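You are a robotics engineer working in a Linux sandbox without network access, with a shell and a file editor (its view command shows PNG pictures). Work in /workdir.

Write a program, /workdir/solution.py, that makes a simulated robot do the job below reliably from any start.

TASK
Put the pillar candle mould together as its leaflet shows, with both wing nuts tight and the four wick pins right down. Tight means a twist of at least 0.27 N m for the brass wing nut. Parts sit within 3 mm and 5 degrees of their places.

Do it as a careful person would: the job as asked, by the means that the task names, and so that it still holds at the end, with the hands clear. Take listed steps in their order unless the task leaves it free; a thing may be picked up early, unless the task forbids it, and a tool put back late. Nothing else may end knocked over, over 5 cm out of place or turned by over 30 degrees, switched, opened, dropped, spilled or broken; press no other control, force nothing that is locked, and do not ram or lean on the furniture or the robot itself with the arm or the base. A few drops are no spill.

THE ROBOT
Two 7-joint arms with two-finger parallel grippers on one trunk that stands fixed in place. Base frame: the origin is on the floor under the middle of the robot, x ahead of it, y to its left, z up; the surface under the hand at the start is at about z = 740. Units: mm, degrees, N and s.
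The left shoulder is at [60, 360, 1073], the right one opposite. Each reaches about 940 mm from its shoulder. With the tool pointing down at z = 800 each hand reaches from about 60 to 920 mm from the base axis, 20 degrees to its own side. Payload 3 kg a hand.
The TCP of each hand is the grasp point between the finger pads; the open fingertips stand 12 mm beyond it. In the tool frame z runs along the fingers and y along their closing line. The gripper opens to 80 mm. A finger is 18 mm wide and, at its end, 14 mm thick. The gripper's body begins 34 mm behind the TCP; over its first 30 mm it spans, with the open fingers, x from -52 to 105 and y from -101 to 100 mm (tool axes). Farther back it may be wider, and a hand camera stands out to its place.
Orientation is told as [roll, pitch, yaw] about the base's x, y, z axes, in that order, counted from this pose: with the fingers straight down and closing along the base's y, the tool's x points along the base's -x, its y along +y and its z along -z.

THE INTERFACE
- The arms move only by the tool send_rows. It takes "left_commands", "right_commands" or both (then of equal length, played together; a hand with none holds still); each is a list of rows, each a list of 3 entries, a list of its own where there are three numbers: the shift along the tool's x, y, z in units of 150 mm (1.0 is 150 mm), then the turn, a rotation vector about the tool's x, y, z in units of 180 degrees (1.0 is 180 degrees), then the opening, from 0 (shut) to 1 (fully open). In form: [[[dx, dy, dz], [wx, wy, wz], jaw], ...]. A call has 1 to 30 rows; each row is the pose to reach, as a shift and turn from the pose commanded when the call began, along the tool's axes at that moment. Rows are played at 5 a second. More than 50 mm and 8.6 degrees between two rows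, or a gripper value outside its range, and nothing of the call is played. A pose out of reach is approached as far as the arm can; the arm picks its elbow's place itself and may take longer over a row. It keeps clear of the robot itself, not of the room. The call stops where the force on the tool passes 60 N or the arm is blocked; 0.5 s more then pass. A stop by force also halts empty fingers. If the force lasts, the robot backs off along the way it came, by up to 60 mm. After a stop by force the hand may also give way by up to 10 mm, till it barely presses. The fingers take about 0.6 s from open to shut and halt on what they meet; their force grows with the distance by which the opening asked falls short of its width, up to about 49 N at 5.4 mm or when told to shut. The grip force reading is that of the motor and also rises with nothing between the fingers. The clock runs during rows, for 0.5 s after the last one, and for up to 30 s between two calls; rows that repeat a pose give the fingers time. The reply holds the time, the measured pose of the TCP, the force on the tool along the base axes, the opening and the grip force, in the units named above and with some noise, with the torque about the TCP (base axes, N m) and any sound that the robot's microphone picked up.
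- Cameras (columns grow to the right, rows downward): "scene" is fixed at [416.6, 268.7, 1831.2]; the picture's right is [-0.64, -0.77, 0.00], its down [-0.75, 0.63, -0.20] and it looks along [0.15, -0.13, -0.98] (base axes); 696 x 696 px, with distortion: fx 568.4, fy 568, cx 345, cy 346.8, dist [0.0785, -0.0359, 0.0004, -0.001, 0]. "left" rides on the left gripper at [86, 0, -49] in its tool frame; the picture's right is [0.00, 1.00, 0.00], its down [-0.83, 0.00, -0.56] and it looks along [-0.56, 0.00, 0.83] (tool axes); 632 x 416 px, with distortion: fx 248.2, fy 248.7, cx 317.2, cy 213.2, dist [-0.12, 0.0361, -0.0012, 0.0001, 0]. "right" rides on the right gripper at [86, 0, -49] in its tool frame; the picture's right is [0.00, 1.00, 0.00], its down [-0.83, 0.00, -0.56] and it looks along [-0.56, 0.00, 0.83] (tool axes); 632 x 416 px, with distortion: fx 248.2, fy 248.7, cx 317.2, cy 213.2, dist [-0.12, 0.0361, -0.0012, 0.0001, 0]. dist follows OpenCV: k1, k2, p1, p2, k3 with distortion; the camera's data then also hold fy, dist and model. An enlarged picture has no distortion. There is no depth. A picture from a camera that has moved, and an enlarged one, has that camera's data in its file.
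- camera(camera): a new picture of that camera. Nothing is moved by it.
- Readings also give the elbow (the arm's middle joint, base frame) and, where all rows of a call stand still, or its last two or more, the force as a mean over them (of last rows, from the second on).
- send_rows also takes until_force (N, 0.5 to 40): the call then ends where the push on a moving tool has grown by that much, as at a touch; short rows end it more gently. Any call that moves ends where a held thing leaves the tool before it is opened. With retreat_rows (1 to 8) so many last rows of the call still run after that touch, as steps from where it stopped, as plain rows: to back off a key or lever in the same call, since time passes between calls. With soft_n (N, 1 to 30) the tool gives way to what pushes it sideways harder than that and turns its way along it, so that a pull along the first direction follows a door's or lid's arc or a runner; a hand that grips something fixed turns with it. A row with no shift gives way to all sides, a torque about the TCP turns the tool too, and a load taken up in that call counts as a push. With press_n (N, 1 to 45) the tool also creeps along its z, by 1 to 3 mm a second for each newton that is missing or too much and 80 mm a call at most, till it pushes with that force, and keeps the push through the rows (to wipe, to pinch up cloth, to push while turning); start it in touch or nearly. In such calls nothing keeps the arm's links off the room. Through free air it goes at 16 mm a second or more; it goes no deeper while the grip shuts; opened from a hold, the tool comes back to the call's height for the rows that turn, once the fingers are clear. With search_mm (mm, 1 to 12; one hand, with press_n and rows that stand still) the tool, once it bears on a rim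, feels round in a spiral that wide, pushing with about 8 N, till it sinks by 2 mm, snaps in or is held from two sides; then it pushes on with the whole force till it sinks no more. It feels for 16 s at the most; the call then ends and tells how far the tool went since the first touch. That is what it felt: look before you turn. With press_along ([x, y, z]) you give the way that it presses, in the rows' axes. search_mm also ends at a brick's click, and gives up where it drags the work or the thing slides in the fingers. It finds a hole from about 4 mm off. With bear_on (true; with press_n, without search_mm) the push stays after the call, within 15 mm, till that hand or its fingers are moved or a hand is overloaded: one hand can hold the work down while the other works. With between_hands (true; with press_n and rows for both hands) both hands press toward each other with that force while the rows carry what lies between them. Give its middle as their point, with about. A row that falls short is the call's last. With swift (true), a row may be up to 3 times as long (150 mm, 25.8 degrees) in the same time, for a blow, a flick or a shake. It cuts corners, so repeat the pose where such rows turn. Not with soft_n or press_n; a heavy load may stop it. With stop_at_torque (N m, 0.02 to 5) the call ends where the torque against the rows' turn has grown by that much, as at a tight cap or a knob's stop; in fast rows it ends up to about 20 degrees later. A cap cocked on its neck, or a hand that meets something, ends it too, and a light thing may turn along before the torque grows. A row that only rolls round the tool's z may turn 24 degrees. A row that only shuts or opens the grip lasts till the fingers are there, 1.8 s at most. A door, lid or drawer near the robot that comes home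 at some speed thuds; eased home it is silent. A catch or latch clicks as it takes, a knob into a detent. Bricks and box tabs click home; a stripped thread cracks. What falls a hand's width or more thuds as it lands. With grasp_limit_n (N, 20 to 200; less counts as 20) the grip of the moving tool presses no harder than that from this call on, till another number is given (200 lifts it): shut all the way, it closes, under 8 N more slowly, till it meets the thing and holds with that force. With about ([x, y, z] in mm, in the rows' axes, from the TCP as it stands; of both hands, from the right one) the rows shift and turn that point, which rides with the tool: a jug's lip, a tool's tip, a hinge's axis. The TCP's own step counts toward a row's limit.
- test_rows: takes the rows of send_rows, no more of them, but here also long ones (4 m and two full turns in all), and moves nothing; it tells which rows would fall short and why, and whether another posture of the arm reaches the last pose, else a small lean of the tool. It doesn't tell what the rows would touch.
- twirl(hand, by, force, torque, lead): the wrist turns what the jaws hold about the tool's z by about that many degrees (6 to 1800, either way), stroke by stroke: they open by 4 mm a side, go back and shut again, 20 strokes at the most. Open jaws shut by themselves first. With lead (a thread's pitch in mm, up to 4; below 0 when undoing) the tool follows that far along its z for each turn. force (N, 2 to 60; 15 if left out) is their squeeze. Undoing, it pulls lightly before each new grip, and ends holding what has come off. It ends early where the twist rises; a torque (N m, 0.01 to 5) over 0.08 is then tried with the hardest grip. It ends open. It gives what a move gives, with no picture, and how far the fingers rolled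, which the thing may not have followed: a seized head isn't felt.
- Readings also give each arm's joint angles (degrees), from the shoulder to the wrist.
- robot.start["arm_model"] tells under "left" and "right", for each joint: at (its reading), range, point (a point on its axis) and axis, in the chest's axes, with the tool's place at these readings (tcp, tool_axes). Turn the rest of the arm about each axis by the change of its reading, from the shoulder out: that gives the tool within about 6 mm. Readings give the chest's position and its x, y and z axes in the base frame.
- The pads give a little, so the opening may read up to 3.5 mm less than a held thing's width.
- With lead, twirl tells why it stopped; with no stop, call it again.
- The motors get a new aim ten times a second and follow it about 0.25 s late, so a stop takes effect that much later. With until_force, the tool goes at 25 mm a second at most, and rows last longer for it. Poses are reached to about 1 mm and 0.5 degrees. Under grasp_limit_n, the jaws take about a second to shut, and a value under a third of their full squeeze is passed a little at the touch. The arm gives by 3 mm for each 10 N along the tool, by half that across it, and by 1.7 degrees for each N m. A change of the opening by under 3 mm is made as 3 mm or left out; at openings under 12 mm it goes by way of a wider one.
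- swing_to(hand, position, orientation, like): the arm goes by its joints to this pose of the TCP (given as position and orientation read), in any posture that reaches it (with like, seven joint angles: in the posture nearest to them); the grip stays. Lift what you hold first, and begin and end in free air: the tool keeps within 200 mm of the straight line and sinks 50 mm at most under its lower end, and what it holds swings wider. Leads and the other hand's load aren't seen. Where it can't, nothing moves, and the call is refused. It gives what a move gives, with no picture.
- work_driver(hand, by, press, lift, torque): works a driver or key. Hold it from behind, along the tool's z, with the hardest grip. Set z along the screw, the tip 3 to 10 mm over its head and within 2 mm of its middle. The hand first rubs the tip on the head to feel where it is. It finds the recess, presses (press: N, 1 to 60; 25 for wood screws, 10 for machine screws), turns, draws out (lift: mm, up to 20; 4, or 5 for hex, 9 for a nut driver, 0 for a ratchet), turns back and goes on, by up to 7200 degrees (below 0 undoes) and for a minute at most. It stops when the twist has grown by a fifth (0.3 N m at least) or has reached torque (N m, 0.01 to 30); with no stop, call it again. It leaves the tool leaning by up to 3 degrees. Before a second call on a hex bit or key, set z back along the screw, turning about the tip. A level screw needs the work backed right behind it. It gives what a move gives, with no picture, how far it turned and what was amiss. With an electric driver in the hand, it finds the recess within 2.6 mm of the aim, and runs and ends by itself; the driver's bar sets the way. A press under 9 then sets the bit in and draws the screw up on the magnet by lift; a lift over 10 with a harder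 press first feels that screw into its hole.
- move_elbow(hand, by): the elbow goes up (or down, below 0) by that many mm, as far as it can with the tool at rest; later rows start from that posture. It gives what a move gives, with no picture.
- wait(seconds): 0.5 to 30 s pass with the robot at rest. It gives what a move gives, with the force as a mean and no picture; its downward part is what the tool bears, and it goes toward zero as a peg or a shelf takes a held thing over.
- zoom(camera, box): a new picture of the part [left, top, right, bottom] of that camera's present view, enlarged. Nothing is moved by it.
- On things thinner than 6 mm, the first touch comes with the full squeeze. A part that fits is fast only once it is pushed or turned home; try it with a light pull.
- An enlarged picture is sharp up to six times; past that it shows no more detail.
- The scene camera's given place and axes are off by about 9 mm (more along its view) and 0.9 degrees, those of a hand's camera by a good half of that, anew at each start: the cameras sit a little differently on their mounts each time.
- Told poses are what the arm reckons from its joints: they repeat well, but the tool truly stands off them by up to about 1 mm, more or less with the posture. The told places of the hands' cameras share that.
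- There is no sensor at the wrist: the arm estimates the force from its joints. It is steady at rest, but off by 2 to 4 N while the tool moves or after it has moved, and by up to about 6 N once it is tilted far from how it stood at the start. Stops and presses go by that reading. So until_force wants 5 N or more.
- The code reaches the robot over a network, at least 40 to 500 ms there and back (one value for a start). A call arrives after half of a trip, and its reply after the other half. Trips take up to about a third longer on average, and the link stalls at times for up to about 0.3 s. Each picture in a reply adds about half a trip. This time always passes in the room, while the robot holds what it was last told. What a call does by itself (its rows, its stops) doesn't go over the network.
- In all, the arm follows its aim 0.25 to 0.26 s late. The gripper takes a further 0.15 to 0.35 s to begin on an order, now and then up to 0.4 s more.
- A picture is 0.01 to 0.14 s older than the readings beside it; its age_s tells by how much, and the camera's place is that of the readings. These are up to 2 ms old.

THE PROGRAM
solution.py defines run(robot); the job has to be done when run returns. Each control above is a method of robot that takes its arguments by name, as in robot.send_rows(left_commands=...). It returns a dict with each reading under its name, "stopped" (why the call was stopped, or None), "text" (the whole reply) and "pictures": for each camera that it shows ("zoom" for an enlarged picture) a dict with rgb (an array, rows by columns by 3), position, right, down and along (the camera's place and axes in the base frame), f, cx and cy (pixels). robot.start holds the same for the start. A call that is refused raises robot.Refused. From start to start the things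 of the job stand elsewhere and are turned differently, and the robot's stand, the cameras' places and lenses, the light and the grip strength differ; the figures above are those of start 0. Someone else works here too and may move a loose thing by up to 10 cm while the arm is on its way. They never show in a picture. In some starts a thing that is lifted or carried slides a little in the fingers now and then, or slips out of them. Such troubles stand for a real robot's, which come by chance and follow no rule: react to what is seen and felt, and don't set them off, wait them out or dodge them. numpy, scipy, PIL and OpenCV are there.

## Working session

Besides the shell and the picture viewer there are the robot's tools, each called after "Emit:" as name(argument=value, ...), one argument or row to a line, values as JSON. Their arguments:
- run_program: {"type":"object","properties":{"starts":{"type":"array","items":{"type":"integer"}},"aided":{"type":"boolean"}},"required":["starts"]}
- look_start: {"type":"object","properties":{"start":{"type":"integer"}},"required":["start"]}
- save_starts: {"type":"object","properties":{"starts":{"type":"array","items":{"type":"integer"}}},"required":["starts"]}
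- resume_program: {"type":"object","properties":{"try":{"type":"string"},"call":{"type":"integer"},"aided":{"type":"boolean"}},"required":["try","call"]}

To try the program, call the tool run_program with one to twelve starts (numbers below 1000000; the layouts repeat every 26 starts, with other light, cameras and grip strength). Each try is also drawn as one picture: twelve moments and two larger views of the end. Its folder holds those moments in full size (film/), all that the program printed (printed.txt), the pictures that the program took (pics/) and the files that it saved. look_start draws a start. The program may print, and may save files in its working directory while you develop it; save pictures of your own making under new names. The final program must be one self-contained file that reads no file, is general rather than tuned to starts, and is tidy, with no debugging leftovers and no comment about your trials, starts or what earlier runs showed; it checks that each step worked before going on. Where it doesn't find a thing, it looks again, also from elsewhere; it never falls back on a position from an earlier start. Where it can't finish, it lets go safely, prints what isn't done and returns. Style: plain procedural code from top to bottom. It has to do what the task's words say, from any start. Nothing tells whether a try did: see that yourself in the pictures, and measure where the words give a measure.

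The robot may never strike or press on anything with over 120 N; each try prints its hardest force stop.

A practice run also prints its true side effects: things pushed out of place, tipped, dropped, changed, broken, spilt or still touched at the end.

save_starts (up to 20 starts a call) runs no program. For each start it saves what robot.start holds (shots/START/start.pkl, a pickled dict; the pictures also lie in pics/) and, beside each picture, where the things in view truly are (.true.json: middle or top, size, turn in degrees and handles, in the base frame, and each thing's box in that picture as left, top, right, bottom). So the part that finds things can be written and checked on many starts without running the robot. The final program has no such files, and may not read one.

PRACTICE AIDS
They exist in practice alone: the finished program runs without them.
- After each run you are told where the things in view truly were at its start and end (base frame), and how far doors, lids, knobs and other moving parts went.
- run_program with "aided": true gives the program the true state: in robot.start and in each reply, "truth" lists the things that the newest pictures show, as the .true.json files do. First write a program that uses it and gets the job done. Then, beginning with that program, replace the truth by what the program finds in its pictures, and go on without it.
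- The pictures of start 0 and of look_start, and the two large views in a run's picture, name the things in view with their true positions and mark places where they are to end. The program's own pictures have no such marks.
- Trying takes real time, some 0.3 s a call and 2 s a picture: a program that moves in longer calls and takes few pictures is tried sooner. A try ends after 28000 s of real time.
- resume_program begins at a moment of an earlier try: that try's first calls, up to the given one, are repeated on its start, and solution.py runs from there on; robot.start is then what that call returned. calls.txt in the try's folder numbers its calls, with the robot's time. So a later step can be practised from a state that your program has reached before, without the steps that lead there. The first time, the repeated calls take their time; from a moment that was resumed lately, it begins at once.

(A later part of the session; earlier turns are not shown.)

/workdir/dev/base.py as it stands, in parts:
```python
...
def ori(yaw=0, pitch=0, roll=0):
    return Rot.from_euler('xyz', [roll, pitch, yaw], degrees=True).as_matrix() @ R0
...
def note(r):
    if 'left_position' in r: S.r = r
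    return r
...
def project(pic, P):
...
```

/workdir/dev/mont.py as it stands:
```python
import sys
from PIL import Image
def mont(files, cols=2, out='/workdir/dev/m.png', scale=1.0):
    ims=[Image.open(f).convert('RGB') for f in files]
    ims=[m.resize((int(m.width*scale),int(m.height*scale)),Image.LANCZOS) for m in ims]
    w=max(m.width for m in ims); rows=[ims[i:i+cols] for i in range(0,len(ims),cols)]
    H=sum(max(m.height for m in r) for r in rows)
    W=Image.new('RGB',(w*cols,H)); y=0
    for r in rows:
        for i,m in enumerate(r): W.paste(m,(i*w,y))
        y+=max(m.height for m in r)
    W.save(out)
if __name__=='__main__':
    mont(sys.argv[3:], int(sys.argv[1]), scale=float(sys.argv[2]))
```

Emit:
run_program(
  starts=[0],
)

```text
start 0: the program ran to its end; ended at 204 s after 150 calls; force stops 0; side effects: none; picture: runs/006_start0/film.png
truly, at the start (base frame, mm): mould stand middle [670.0, 136.0, 796.0], turned -99.0 degrees; red tip plug middle [702.0, 510.0, 751.0], turned -131.0 degrees; mould tube middle [612.0, 506.0, 775.0], turned 60.0 degrees; blue pin guide middle [836.0, -110.0, 747.0], turned 60.0 degrees; wick pin middle [545.0, -138.0, 803.0], turned -65.0 degrees; red tip plug middle [764.0, 389.0, 751.0], turned 11.0 degrees; mould tube middle [509.0, 323.0, 775.0], turned 128.0 degrees; blue pin guide middle [551.0, 118.0, 747.0], turned 159.0 degrees; wick pin middle [583.0, -120.0, 803.0], turned -65.0 degrees; red tip plug middle [680.0, 358.0, 751.0], turned 70.0 degrees; mould tube middle [398.0, 386.0, 775.0], turned -179.0 degrees; blue pin guide middle [461.0, 66.0, 747.0], turned -54.0 degrees; wick pin middle [623.0, -100.0, 803.0], turned -65.0 degrees; red tip plug middle [842.0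, 418.0, 751.0], turned -108.0 degrees; mould tube middle [907.0, 491.0, 775.0], turned 88.0 degrees; blue pin guide middle [586.0, 221.0, 747.0], turned 168.0 degrees
truly, at the end (base frame, mm): mould stand middle [670.0, 136.0, 796.0], turned -99.0 degrees; red tip plug middle [702.0, 510.0, 751.0], turned -131.0 degrees; mould tube middle [612.0, 506.0, 775.0], turned 60.0 degrees; blue pin guide middle [836.0, -110.0, 747.0], turned 60.0 degrees; wick pin middle [545.0, -138.0, 803.0], turned -65.0 degrees; red tip plug middle [764.0, 389.0, 751.0], turned 11.0 degrees; mould tube middle [509.0, 323.0, 775.0], turned 128.0 degrees; blue pin guide middle [551.0, 118.0, 747.0], turned 159.0 degrees; wick pin middle [583.0, -120.0, 803.0], turned -65.0 degrees; red tip plug middle [680.0, 358.0, 751.0], turned 70.0 degrees; mould tube middle [398.0, 386.0, 775.0], turned -179.0 degrees; blue pin guide middle [461.0, 66.0, 747.0], turned -54.0 degrees; wick pin middle [623.0, -100.0, 803.0], turned -65.0 degrees; red tip plug middle [842.0, 418.0, 751.0], turned -108.0 degrees; mould tube middle [907.0, 491.0, 775.0], turned 88.0 degrees; blue pin guide middle [586.0, 221.0, 747.0], turned 168.0 degrees
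569.5, 143.9, 961.1] [19.9, 0.1, -44.8] F [-0.4, 0.3, 0.9] T [0.16, -0.32, -0.22] open 79.9 0.1 stop None
plug(0, 0) t 46.7 [645.5, 358.8, 852.9] [0.3, -0.1, 0.1] F [0.1, -1.2, 1.7] T [0.34, -0.11, -0.37] open 79.9 0.1 stop None
plug(-90, 0) t 54.8 [679.5, 391.8, 853.1] [0.2, 0.1, -90.1] F [-0.8, -0.6, 1.1] T [0.03, -0.45, 0.01] open 79.9 0.0 stop None
plug(60, 0) t 64.5 [662.3, 328.3, 853.3] [-0.1, -0.1, 59.8] F [-0.4, -1.2, -0.2] T [0.15, -0.36, -0.08] open 79.9 0.0 stop None
guide(0, 0) t 71.7 [516.8, 117.7, 848.8] [-0.1, 0.0, 0.3] F [-1.9, -1.2, 0.0] T [0.2, -0.33, -0.02] open 79.9 0.2 stop None
guide(-90, 0) t 80.0 [551.8, 151.9, 848.0] [0.2, -0.2, -89.8] F [-1.3, -0.1, 0.0] T [0.18, -0.29, -0.27] open 79.9 0.1 stop None
guide(60, 0) t 89.8 [534.3, 88.2, 848.1] [-0.2, -0.1, 59.8] F [-0.9, -1.1, 0.4] T [0.13, -0.38, -0.27] open 79.9 0.0 stop None
nut(0, 0) t 97.2 [455.7, 228.1, 845.5] [-0.2, 0.1, 0.1] F [-0.7, -0.7, 0.0] T [0.39, -0.17, -0.14] open 79.9 0.1 stop None
nut(-90, 0) t 105.5 [490.4, 263.2, 845.0] [0.0, 0.1, -89.9] F [-1.8, -0.2, 0.2] T [0.08, -0.58, -0.09] open 79.9 0.1 stop None
nut(60, 0) t 115.5 [472.3, 197.9, 845.4] [-0.1, 0.0, 59.8] F [-0.3, -0.7, 0.4] T [0.14, -0.28, -0.28] open 79.9 0.0 stop None
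tube(0, 0) t 122.7 [474.4, 322.8, 888.1] [0.2, -0.1, 0.1] F [-0.6, -1.3, -0.2] T [0.29, -0.21, -0.27] open 79.9 0.1 stop None
tube(-90, 0) t 130.7 [508.3, 357.4, 888.3] [0.0, 0.3, -89.6] F [-1.0, -0.5, 1.7] T [0.15, -0.49, -0.02] open 79.9 0.0 stop None
tube(60, 0) t 140.1 [492.3, 293.1, 888.2] [-0.1, 0.0, 59.7] F [-1.3, -0.6, 1.2] T [0.24, -0.42, -0.12] open 79.9 0.0 stop None
pin(0, 0) t 147.7 [548.9, -119.3, 928.5] [0.0, 0.1, 0.1] F [0.2, -0.2, 0.2] T [0.27, -0.35, -0.2] open 79.9 0.1 stop None
pin(-90, 0) t 155.2 [582.3, -85.5, 928.0] [-0.1, -0.1, -90.1] F [-1.3, -1.6, 1.0] T [0.43, -0.38, -0.23] open 79.9 0.1 stop None
pin(60, 0) t 164.5 [565.7, -149.2, 928.5] [-0.2, 0.1, 60.0] F [0.0, -0.7, 0.9] T [0.25, -0.27, -0.23] open 79.9 0.0 stop None
plate(0, 0) t 171.6 [725.5, 119.8, 889.6] [0.4, 0.0, 0.3] F [-1.5, -0.1, 0.8] T [0.17, -0.45, -0.42] open 79.9 0.1 stop None
plate(-90, 0) t 179.7 [785.3, 179.0, 888.3] [0.0, -0.2, -89.8] F [-1.8, 0.1, -0.1] T [0.15, -0.36, -0.03] open 79.9 0.0 stop None
plate(60, 0) t 189.0 [754.4, 66.8, 889.3] [0.2, -0.2, 60.0] F [-2.1, -0.1, -0.3] T [0.04, -0.44, -0.09] open 79.9 0.1 stop None
r t 197.7 [449.3, -149.8, 999.7] [-0.1, -55.7, 90.2] F [-1.2, -0.8, 0.6] T [-0.36, 0.03, -0.03] open 79.9 0.1 stop None
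```

```bash
cd /workdir/runs/006_start0; python3 ../../dev/mont.py 2 1 plugz0.png guidez0.png nutz0.png tubez0.png pinz1.png platez0.png sidez.png frontz.png
```

```text
(no output)
```

View /workdir/dev/m.png

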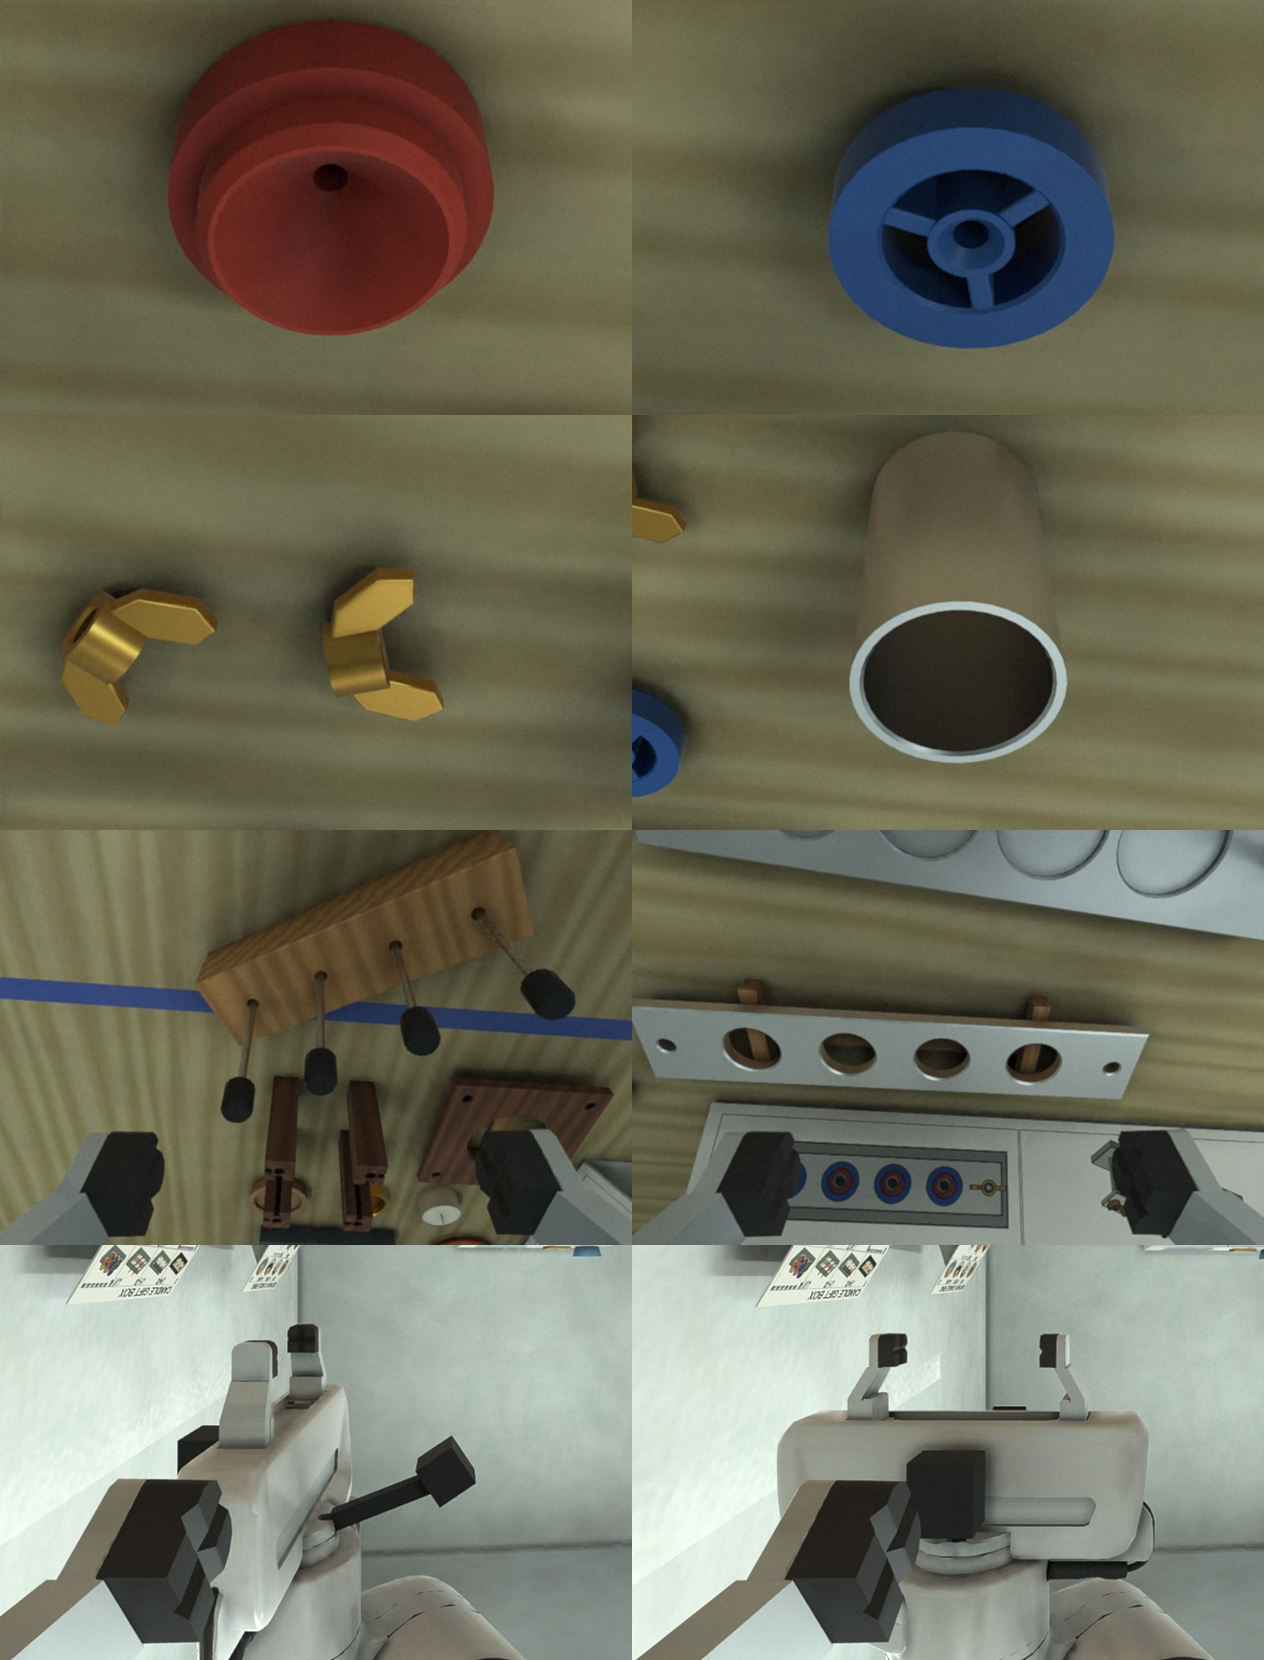

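```bash
cd /workdir; cat > dev/fit.py <<'EOF'
import numpy as np, cv2, pickle
from scipy.optimize import least_squares
from scipy.spatial.transform import Rotation as Rot
from base import *
def load(f): return pickle.load(open(f,'rb'))[0]
def corrected(pic, m):
    A = np.stack([pic['right'], pic['down'], pic['along']], 1)
    B = A @ Rot.from_rotvec(m[3:6], degrees=True).as_matrix()
    return dict(pic, position=pic['position'] + A @ m[:3], right=B[:,0], down=B[:,1], along=B[:,2])
def circle(c, r, n=48):
    a = np.arange(n)*2*np.pi/n
    P = np.asarray(c, float) + r*np.stack([np.cos(a), np.sin(a), 0*a], 1)
    return np.hstack([P, np.stack([-np.sin(a), np.cos(a), 0*a], 1)])
def line(a, b, n=20):
    a = np.asarray(a, float); b = np.asarray(b, float); t = (np.arange(n)[:,None]+0.5)/n
    return np.hstack([a+(b-a)*t, np.tile((b-a)/np.linalg.norm(b-a), (n,1))])
def rect(L, W, z, n=30, m=8):
    c = [(-L/2,-W/2,z),(L/2,-W/2,z),(L/2,W/2,z),(-L/2,W/2,z)]
    return np.vstack([line(c[i], c[(i+1)%4], m if i%2 else n) for i in range(4)])
def place(M, p, R):
    return np.hstack([M[:,:3] @ R.T + p, M[:,3:6] @ R.T])
def Rz(a): return Rot.from_euler('z', a, degrees=True).as_matrix()
def edges(pic, M, reach):
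    if 'sm' not in pic: pic['sm'] = cv2.GaussianBlur(np.sqrt(pic['rgb'].astype(np.float32))*16, (0,0), 1.0)
    uv = project(pic, M[:,:3]); t = project(pic, M[:,:3]+0.1*M[:,3:6]) - uv
    t /= np.linalg.norm(t, axis=1, keepdims=True); n = np.stack([-t[:,1], t[:,0]], 1)
    s = np.arange(-reach-1, reach+1.01, 0.5)
    prof = 0
    for k in (-1.5, 0, 1.5):
        g = (uv[:,None] + k*t[:,None] + s[None,:,None]*n[:,None]).astype(np.float32)
        prof = prof + cv2.remap(pic['sm'], g[...,0], g[...,1], cv2.INTER_LINEAR, borderValue=(np.nan,)*3)/3
    d = np.linalg.norm(prof[:,2:]-prof[:,:-2], axis=2); ok = np.isfinite(d).all(1); d = np.nan_to_num(d)
    s = s[1:-1]
    pk = np.zeros_like(d); pk[:,1:-1] = d[:,1:-1]*((d[:,1:-1]>=d[:,:-2])&(d[:,1:-1]>=d[:,2:]))
    i = np.clip(np.argmax(pk*np.exp(-0.5*(s/reach*1.2)**2), 1), 1, len(s)-2); r = np.arange(len(i))
    a,b,c = d[r,i-1], d[r,i], d[r,i+1]
    off = s[i] + 0.25*(a-c)/np.minimum(a-2*b+c, -1e-6)
    ok &= pk[r,i] > 2.0
    return uv + np.where(ok,off,0)[:,None]*n, n, ok
def fit(pics, model, x0, reaches=(12,6,3,3), free=None, prior=None):
    """model(x, k) -> (corrected picture, samples)"""
    x = np.array(x0, float); free = np.arange(len(x)) if free is None else np.array(free)
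    for reach in reaches:
        obs = []
        for k in range(len(pics)):
            if 'sm' not in pics[k]: pics[k]['sm'] = cv2.GaussianBlur(np.sqrt(pics[k]['rgb'].astype(np.float32))*16, (0,0), 1.0)
            pic, M = model(x, k); obs.append(edges(pic, M, reach))
        def res(v):
            y = x.copy(); y[free] = v; out = []
            for k,(e,n,ok) in enumerate(obs):
                pic, M = model(y, k); out.append(((project(pic, M[ok,:3])-e[ok])*n[ok]).sum(1))
            out.append(1e-3*(v-x[free]))
            return np.concatenate(out)
        sol = least_squares(res, x[free], loss='cauchy', f_scale=max(0.5, reach/6)); x[free] = sol.x
    return x, sol.fun
def draw(pic, M, name=None, col=(255,0,255), im=None, sc=2):
    if im is None: im = cv2.resize(pic['rgb'], None, fx=sc, fy=sc, interpolation=cv2.INTER_CUBIC)
    for u,v in project(pic, M[:,:3]):
        if abs(u)<3000 and abs(v)<3000: cv2.circle(im, (int(round(((u+.5)*sc-.5)*16)), int(round(((v+.5)*sc-.5)*16))), 12, col, -1, cv2.LINE_AA, 4)
    if name: cv2.imwrite(name, im[...,::-1])
    return im
EOF
cd dev; cat > cal0.py <<'EOF'
from fit import *
D='../runs/006_start0/'
for n in ['c0','c1','c2','c3','c5','c6','plug0','pin1','plate2']:
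    pic,r = pickle.load(open(D+n+'.pkl','rb')); o=r['left_orientation']; R=ori(o[2],o[1],o[0])
    print(n, (R.T@(pic['position']-r['left_position'])).round(2), (R.T@pic['along']).round(4), (R.T@pic['right']).round(4))
pics=[load(D+f'cz{k}.pkl') for k in range(8)]
def stand(g):
    L,W,H,pitch,rr,rod,top,rt=g
    return np.vstack([rect(L,W,H)]+[circle([pitch*k,0,H],rr) for k in (-1.5,-.5,.5,1.5)]+[circle([rod*k,0,top],rt,12) for k in (-1,1)])
def model(x,k):
    return corrected(pics[k],x[:6]), place(stand(x[10:18]),x[6:9],Rz(x[9]))
x=[0]*6+[670,136,740,-99]+[296,74,12,52,23.5,128,113,3]
x,r=fit(pics,model,x,(16,12,8),free=range(10))
x,r=fit(pics,model,x,(12,8,5,3,3),free=[i for i in range(18) if i!=12])
print(x.round(2), np.median(abs(r)))
np.save('cal0.npy',x)
draw(*model(x,0),'a.png'); draw(*model(x,4),'b.png')
EOF
python3 cal0.py; python3 mont.py 1 1 a.png b.png
```

```text
c0 [ 85.2  -0.7 -50.1] [-0.5628  0.0014  0.8266] [ 0.001  1.    -0.001]
c1 [ 84.72  -0.39 -49.8 ] [-5.628e-01 -2.000e-04  8.266e-01] [1.1e-03 1.0e+00 9.0e-04]
c2 [ 84.91  -0.59 -49.88] [-5.630e-01  7.000e-04  8.265e-01] [1.9e-03 1.0e+00 4.0e-04]
c3 [ 84.89  -0.6  -49.65] [-0.5608  0.0019  0.8279] [ 0.0011  1.     -0.0015]
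c5 [ 85.22  -0.49 -49.99] [-0.5616  0.0012  0.8273] [ 0.0021  1.     -0.    ]
c6 [ 85.04  -0.35 -49.61] [-0.5634  0.001   0.8262] [ 1.3e-03  1.0e+00 -5.0e-04]
plug0 [ 85.11  -0.49 -49.75] [-0.5631  0.0029  0.8264] [ 0.0027  1.     -0.0016]
pin1 [ 85.01  -0.64 -49.55] [-0.5621  0.0015  0.8271] [ 2.e-03  1.e+00 -4.e-04]
plate2 [ 84.79  -0.27 -49.9 ] [-5.640e-01  3.000e-04  8.258e-01] [0.0023 1.     0.0013]
[-6.8000e-01 -9.6000e-01 -2.6770e+01  1.5000e-01  7.0000e-02  1.7000e-01
  6.6998e+02  1.3731e+02  7.4092e+02 -9.9000e+01  3.1433e+02  7.8090e+01
  1.2000e+01  5.7400e+01  2.5940e+01  1.3892e+02  1.2434e+02  5.0900e+00] 0.3001168992425371
```

View /workdir/dev/m.png

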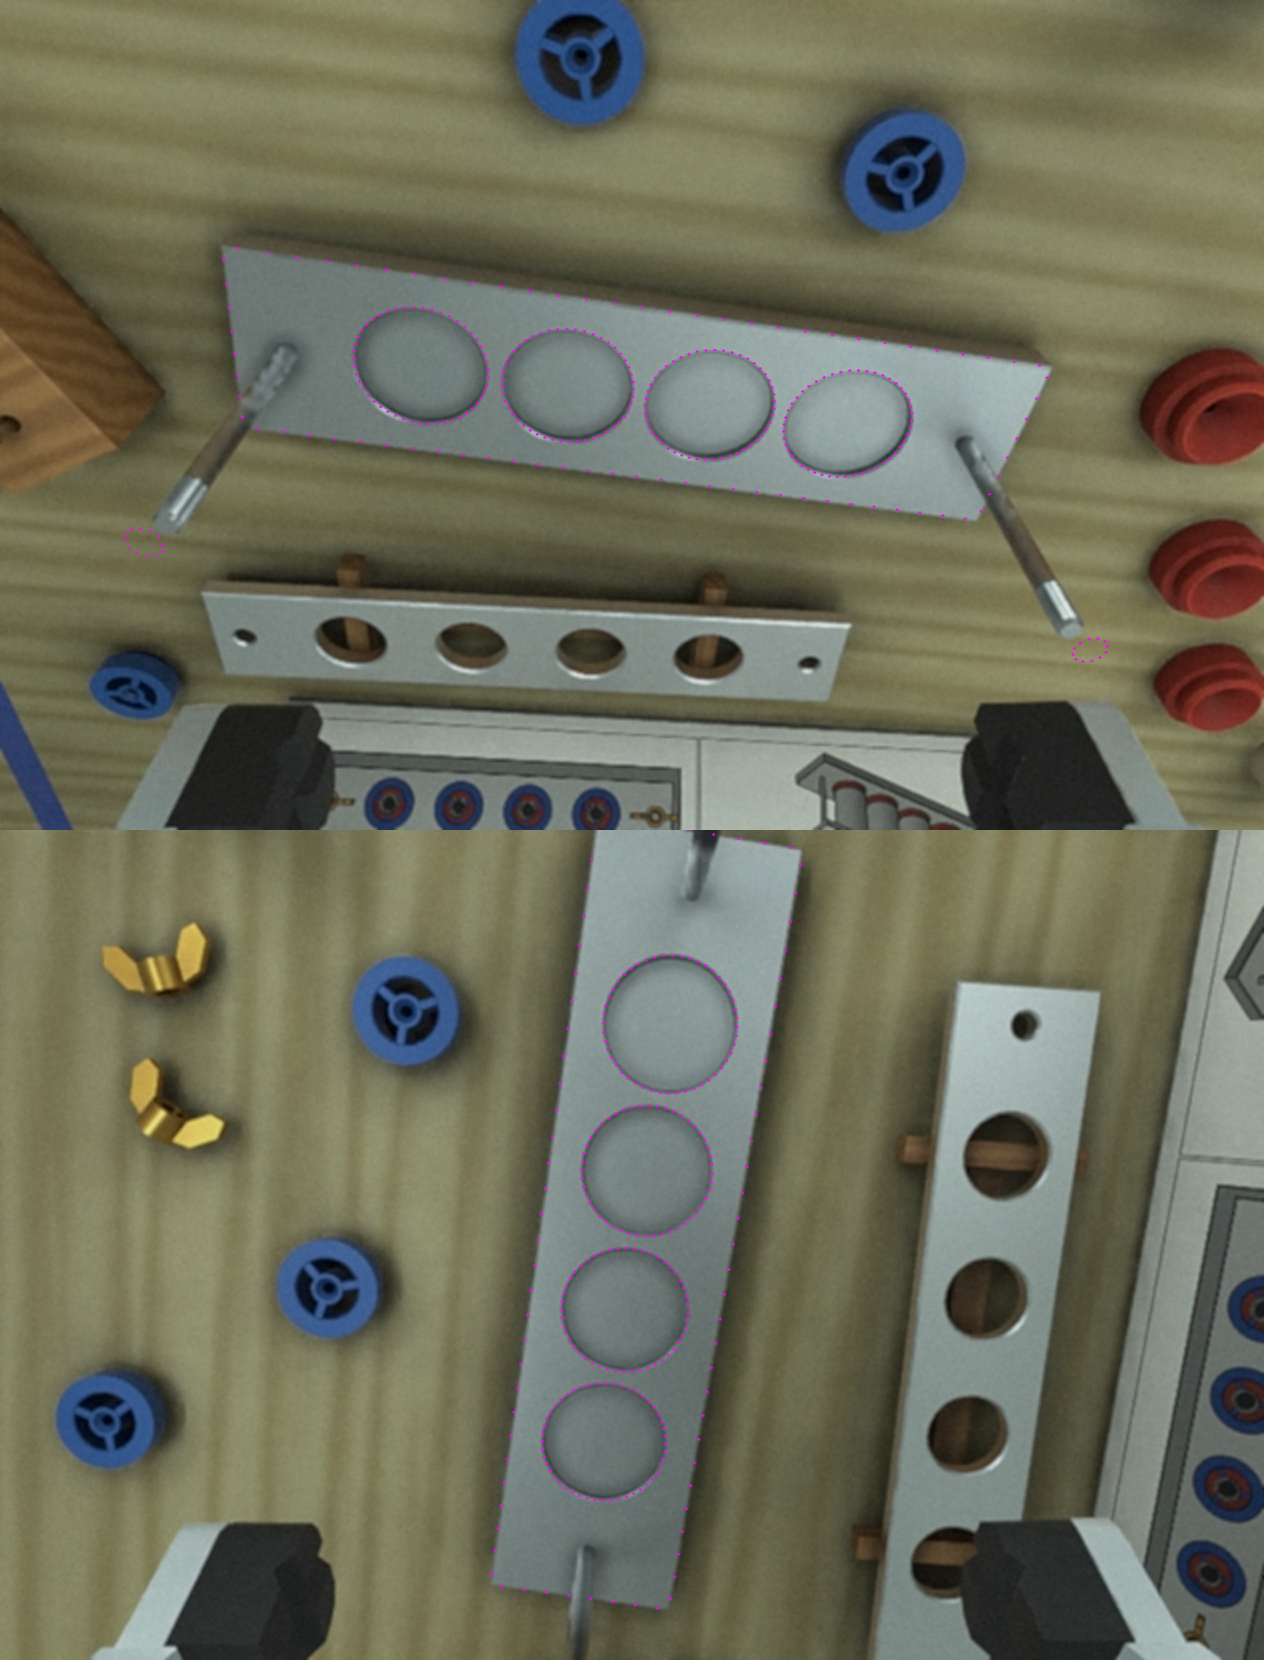

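```bash
cd /workdir/dev; cat > cal0.py <<'EOF'
from fit import *
np.set_printoptions(suppress=True, linewidth=200)
D='../runs/006_start0/'
pics=[load(D+f'cz{k}.pkl') for k in range(8)]+[load(D+f'plate{k}.pkl') for k in range(3)]+[load('../runs/005_start0/v1.pkl'), pickle.load(open('../shots/0/start.pkl','rb'))['pictures']['left']]
def stand(g):
    L,W,H,pitch,rr,rod,top,rt=g
    return np.vstack([rect(L,W,H)]+[circle([pitch*k,0,H],rr) for k in (-1.5,-.5,.5,1.5)]+[circle([rod*k,0,top],rt,12) for k in (-1,1)])
def model(x,k):
    return corrected(pics[k],x[:6]), place(stand(x[10:18]),x[6:9],Rz(x[9]))
x=[0]*6+[670,137,740,-99]+[290,72,12,53,23.9,122,113,3]
x,r=fit(pics,model,x,(12,8),free=range(10))
x,r=fit(pics,model,x,(8,5,3,3),free=[i for i in range(18) if i not in (12,17)])
print(x.round(2), np.median(abs(r)))
np.save('cal0.npy',x)
for k in range(len(pics)):
    def m1(y,_): return corrected(pics[k],x[:6]), place(stand(x[10:18]),y[:3],Rz(y[3]))
    y,r=fit([pics[k]],m1,x[6:10],(3,3)); print(k,(y-x[6:10]).round(2),np.median(abs(r)).round(2))
draw(*model(x,0),'a.png'); 
p=load('../runs/005_start0/rod.pkl'); draw(corrected(p,x[:6]),model(x,0)[1],'b.png')
EOF
python3 cal0.py; python3 mont.py 1 0.8 a.png b.png
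```

```text
[ -0.46  -0.69  -7.38   0.21   0.01   0.35 669.97 137.16 742.64 -99.19 295.11  73.32  12.    53.88  24.43 127.73 110.42   3.  ] 0.2635004878290858
0 [-0.16 -0.02  0.47  0.01] 0.25
1 [-0.02 -0.06  0.56  0.01] 0.15
2 [ 0.01 -0.15 -0.    0.02] 0.16
3 [-0.14 -0.39 -1.64 -0.06] 0.37
4 [-0.02  0.18 -0.14  0.02] 0.2
5 [-0.21 -0.27 -0.52  0.04] 0.27
6 [ 0.33 -0.28 -0.39 -0.02] 0.37
7 [-0.11  0.04 -0.1   0.03] 0.37
8 [ 0.08 -0.02 -0.06  0.03] 0.22
9 [-0.47 -0.6  -1.    0.04] 0.26
10 [-0.06 -0.46  0.46  0.06] 0.17
11 [-0.15  0.17  0.18  0.01] 0.18
12 [-0.4   0.02  0.71 -0.  ] 0.22
```

View /workdir/dev/m.png

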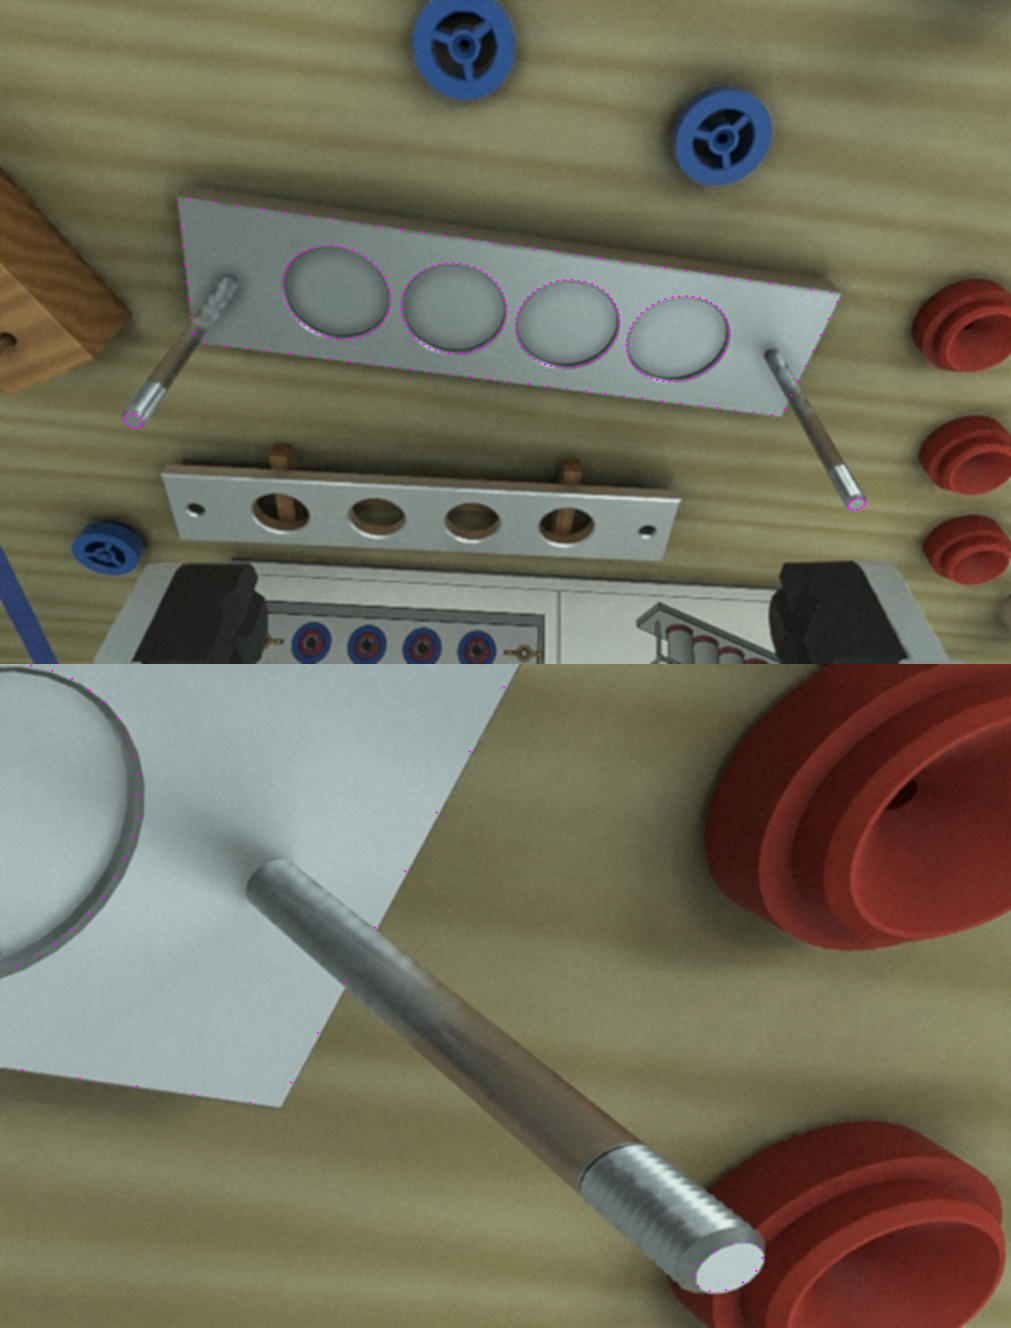

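```bash
cd /workdir/dev; cat > meas.py <<'EOF'
from fit import *
import sys
np.set_printoptions(suppress=True, linewidth=200)
D='../runs/006_start0/'
m=np.load('cal0.npy')[:6]
def arc(c,r,z,cam,half):
    a0=np.arctan2(cam[1]-c[1],cam[0]-c[0]); a=a0+np.radians(np.linspace(-half,half,40)) if half>0 else a0+np.pi+np.radians(np.linspace(half,-half,40))
    P=np.stack([c[0]+r*np.cos(a),c[1]+r*np.sin(a),0*a+z],1)
    return np.hstack([P,np.stack([-np.sin(a),np.cos(a),0*a],1)])
def do(name,c,circs,reach):
    pics=[corrected(load(D+f'{name}z{k}.pkl'),m) for k in range(3)]
    def model(x,k):
        return pics[k], np.vstack([arc(x[2*k:2*k+2],x[6+2*i],x[7+2*i],pics[k]['position'],h) for i,(_,_,h) in enumerate(circs)])
    x=list(c)*3+[v for r,z,h in circs for v in (r,z+740)]
    x,r=fit(pics,model,x,reach,free=range(6))
    x,r=fit(pics,model,x,(8,6,4,3))
    print(name,x[:6].round(2),(x[6:].reshape(-1,2)-[0,740]).round(2).tolist(),np.median(abs(r)).round(2))
    draw(*model(x,0),name+'.png',sc=1.5)
do('plug',(680,359),[(23,0,70),(23,12,110),(18.5,18.5,90),(16.5,22,178),(15.3,22,178)],(25,12))
do('guide',(551,119),[(18.5,15,178),(12,15,178),(18.5,6,70),(6,15,178),(4.5,15,178)],(25,12))
do('tube',(509,324),[(21,70,178),(19,70,178),(21,0,60)],(25,12))
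pics=[corrected(load(D+f'platez{k}.pkl'),m) for k in range(3)]
def model(x,k):
    L,W,rh,pitch,rs,rod,T=x[4:]
    return pics[k], place(np.vstack([rect(L,W,0)]+[circle([pitch*k,0,0],rh) for k in (-1.5,-.5,.5,1.5)]+[circle([rod*k,0,0],rs,16) for k in (-1,1)]),x[:3],Rz(x[3]))
def ray(p,u,v): return p['along']+(u-p['cx'])/p['f']*p['right']+(v-p['cy'])/p['f']*p['down']
best=[]
for z in (755,760,765,770,775):
    P=[pics[0]['position']+ray(pics[0],u,v)*(z-pics[0]['position'][2])/ray(pics[0],u,v)[2] for u,v in ((35,215),(479,237))]
    d=P[1]-P[0]; print(z,np.linalg.norm(d),(P[0]+P[1])/2); best.append((abs(np.linalg.norm(d)-256),list((P[0]+P[1])/2)+[np.degrees(np.arctan2(d[1],d[0]))]))
x=min(best)[1]+[284,50,16,54,5,128,8]
x,r=fit(pics,model,x,(12,8),free=range(4)); x,r=fit(pics,model,x,(8,5,3,3)); print(x.round(2),np.median(abs(r)))
draw(*model(x,0),'plate.png',sc=1.5)
EOF
python3 meas.py; python3 mont.py 2 0.8 plug.png guide.png tube.png plate.png
```

```text
plug [778.57 360.81 681.15 261.77 728.12 445.9 ] [[41.11, -132.47], [41.14, -110.97], [33.34, -99.23], [29.06, -93.75], [29.06, -93.75]] 0.24
guide [597.77 121.12 552.55  74.09 574.37 160.28] [[25.97, -40.25], [16.26, -41.02], [25.97, -52.58], [8.05, -40.1], [6.07, -40.11]] 0.12
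tube [489.74 323.45 508.84 342.69 499.27 307.21] [[17.75, 89.48], [16.14, 89.8], [18.26, 31.22]] 0.22
755 262.05524322364454 [805.09795062  87.62526112 755.        ]
760 255.15562934562368 [800.63991698  88.43211506 760.        ]
765 248.25601546760288 [796.18188335  89.238969   765.        ]
770 241.35640158958208 [791.72384971  90.04582295 770.        ]
775 234.45678771156125 [787.26581608  90.85267689 775.        ]
[800.49  88.34 759.96  85.68 283.33  51.93  15.43  53.92   4.23 127.74   8.  ] 0.2719765465970145
```

View /workdir/dev/m.png

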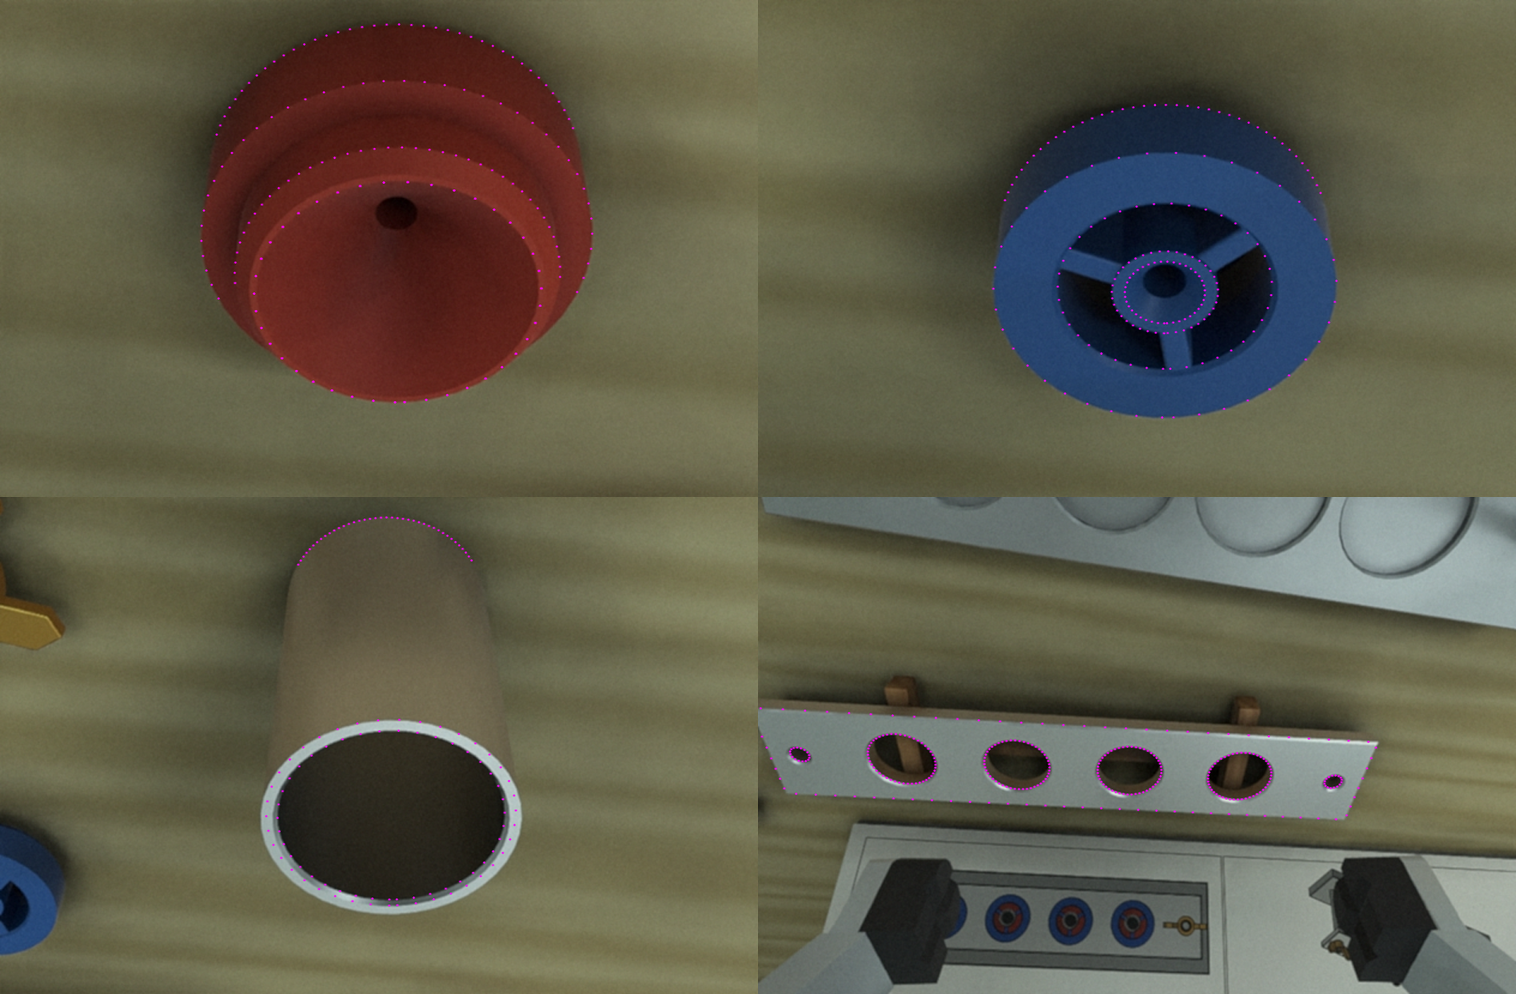

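```bash
cd /workdir/dev; python3 - <<'EOF'
s=open('meas.py').read()
s=s.replace("x[2*k:2*k+2]","x[:2]").replace("(16.5,22,178),(15.3,22,178)","(16.8,22,178),(15.6,22,178),(2.5,10,178)").replace("(21,70,178),(19,70,178),(21,0,60)","(21.5,70,178),(19,69.5,178),(21.5,0,60)").replace("(4.5,15,178)]","(4.5,15,178),(2.5,12,178)]")
open('meas.py','w').write(s)
EOF
python3 meas.py | head -3; python3 mont.py 2 0.7 plug.png guide.png tube.png ../runs/006_start0/nutz1.png ../runs/006_start0/nutz2.png ../runs/006_start0/pinz0.png
python3 - <<'EOF'
from fit import *
m=np.load('cal0.npy')[:6]
def ortho(pic,o,ex,ey,w,h,res):
    u,v=np.meshgrid((np.arange(w)-w/2)*res,(np.arange(h)-h/2)*res)
    P=np.asarray(o)+u[...,None]*np.asarray(ex)+v[...,None]*np.asarray(ey)
    g=project(pic,P.reshape(-1,3)).reshape(h,w,2).astype(np.float32)
    return cv2.remap(pic['rgb'],g[...,0],g[...,1],cv2.INTER_CUBIC)
EOF
```

```text
plug [679.71 359.15 680.   359.   680.   359.  ] [[23.28, 1.5], [23.14, 13.17], [18.82, 19.67], [16.24, 22.33], [16.24, 22.33], [2.98, 9.95]] 0.65
guide [551.71 119.75 551.   119.   551.   119.  ] [[18.96, 14.87], [11.89, 14.28], [18.96, 5.88], [5.88, 14.96], [4.42, 14.93], [2.37, 12.94]] 0.59
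tube [508.94 323.89 509.   324.   509.   324.  ] [[21.81, 69.94], [19.11, 69.07], [21.56, -0.29]] 0.36
```

View /workdir/dev/m.png

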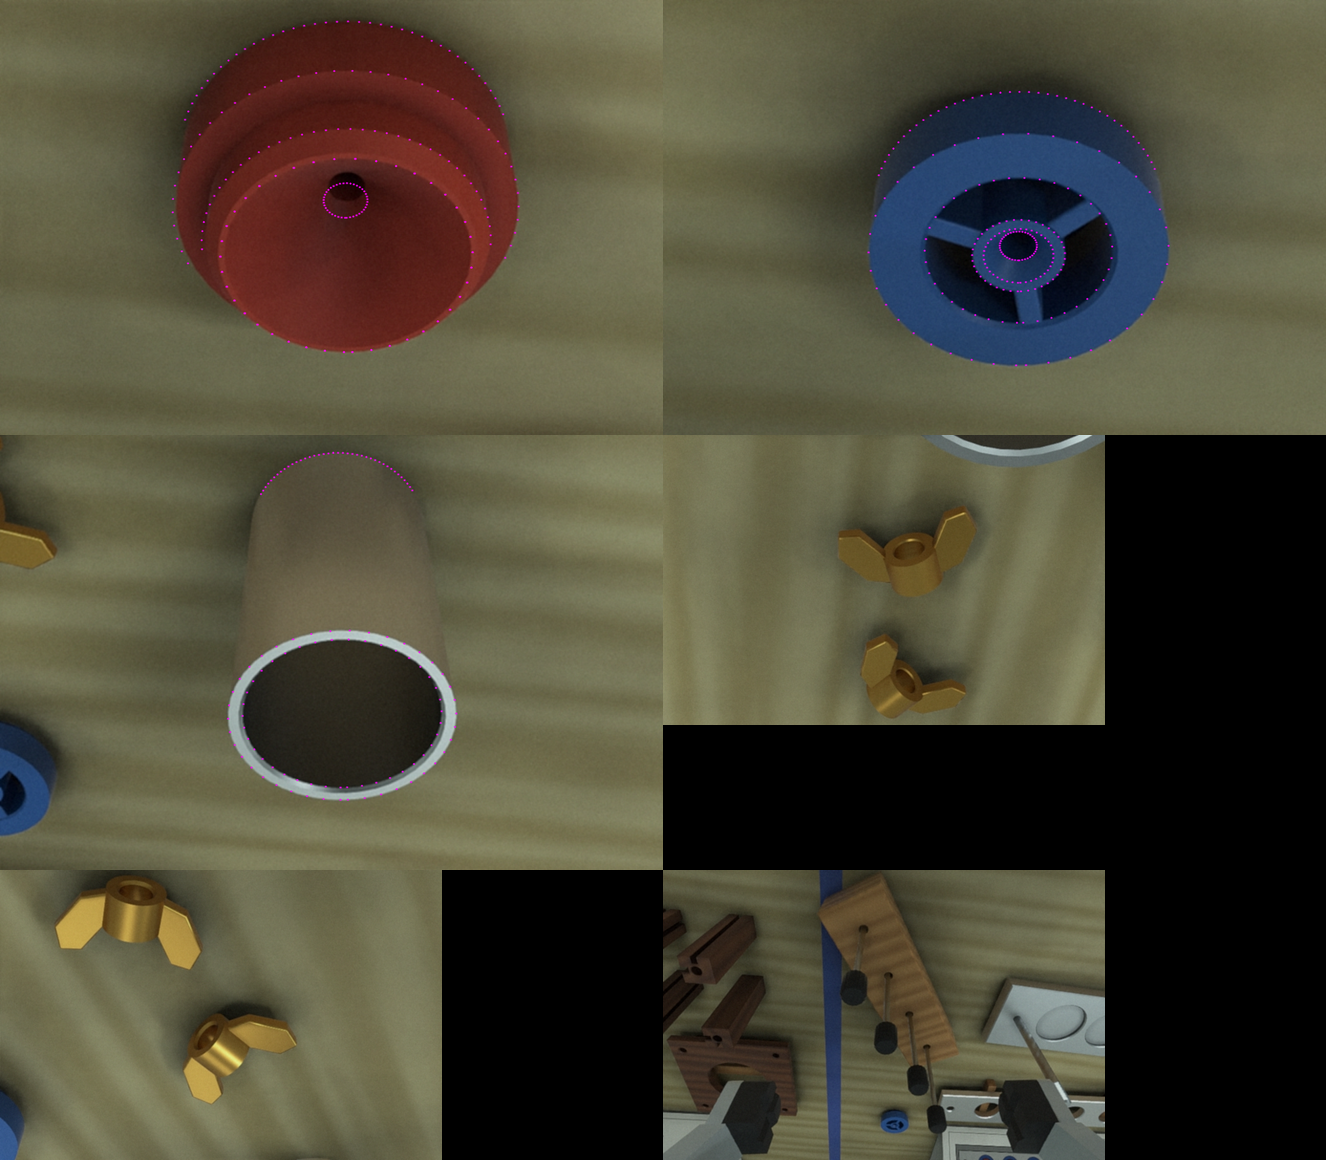

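```bash
cd /workdir/dev
python3 mont.py 3 0.72 ../shots/{6,7,8,9,10,11,12,13,14}/pics/000_scene.png
```

```text
(no output)
```

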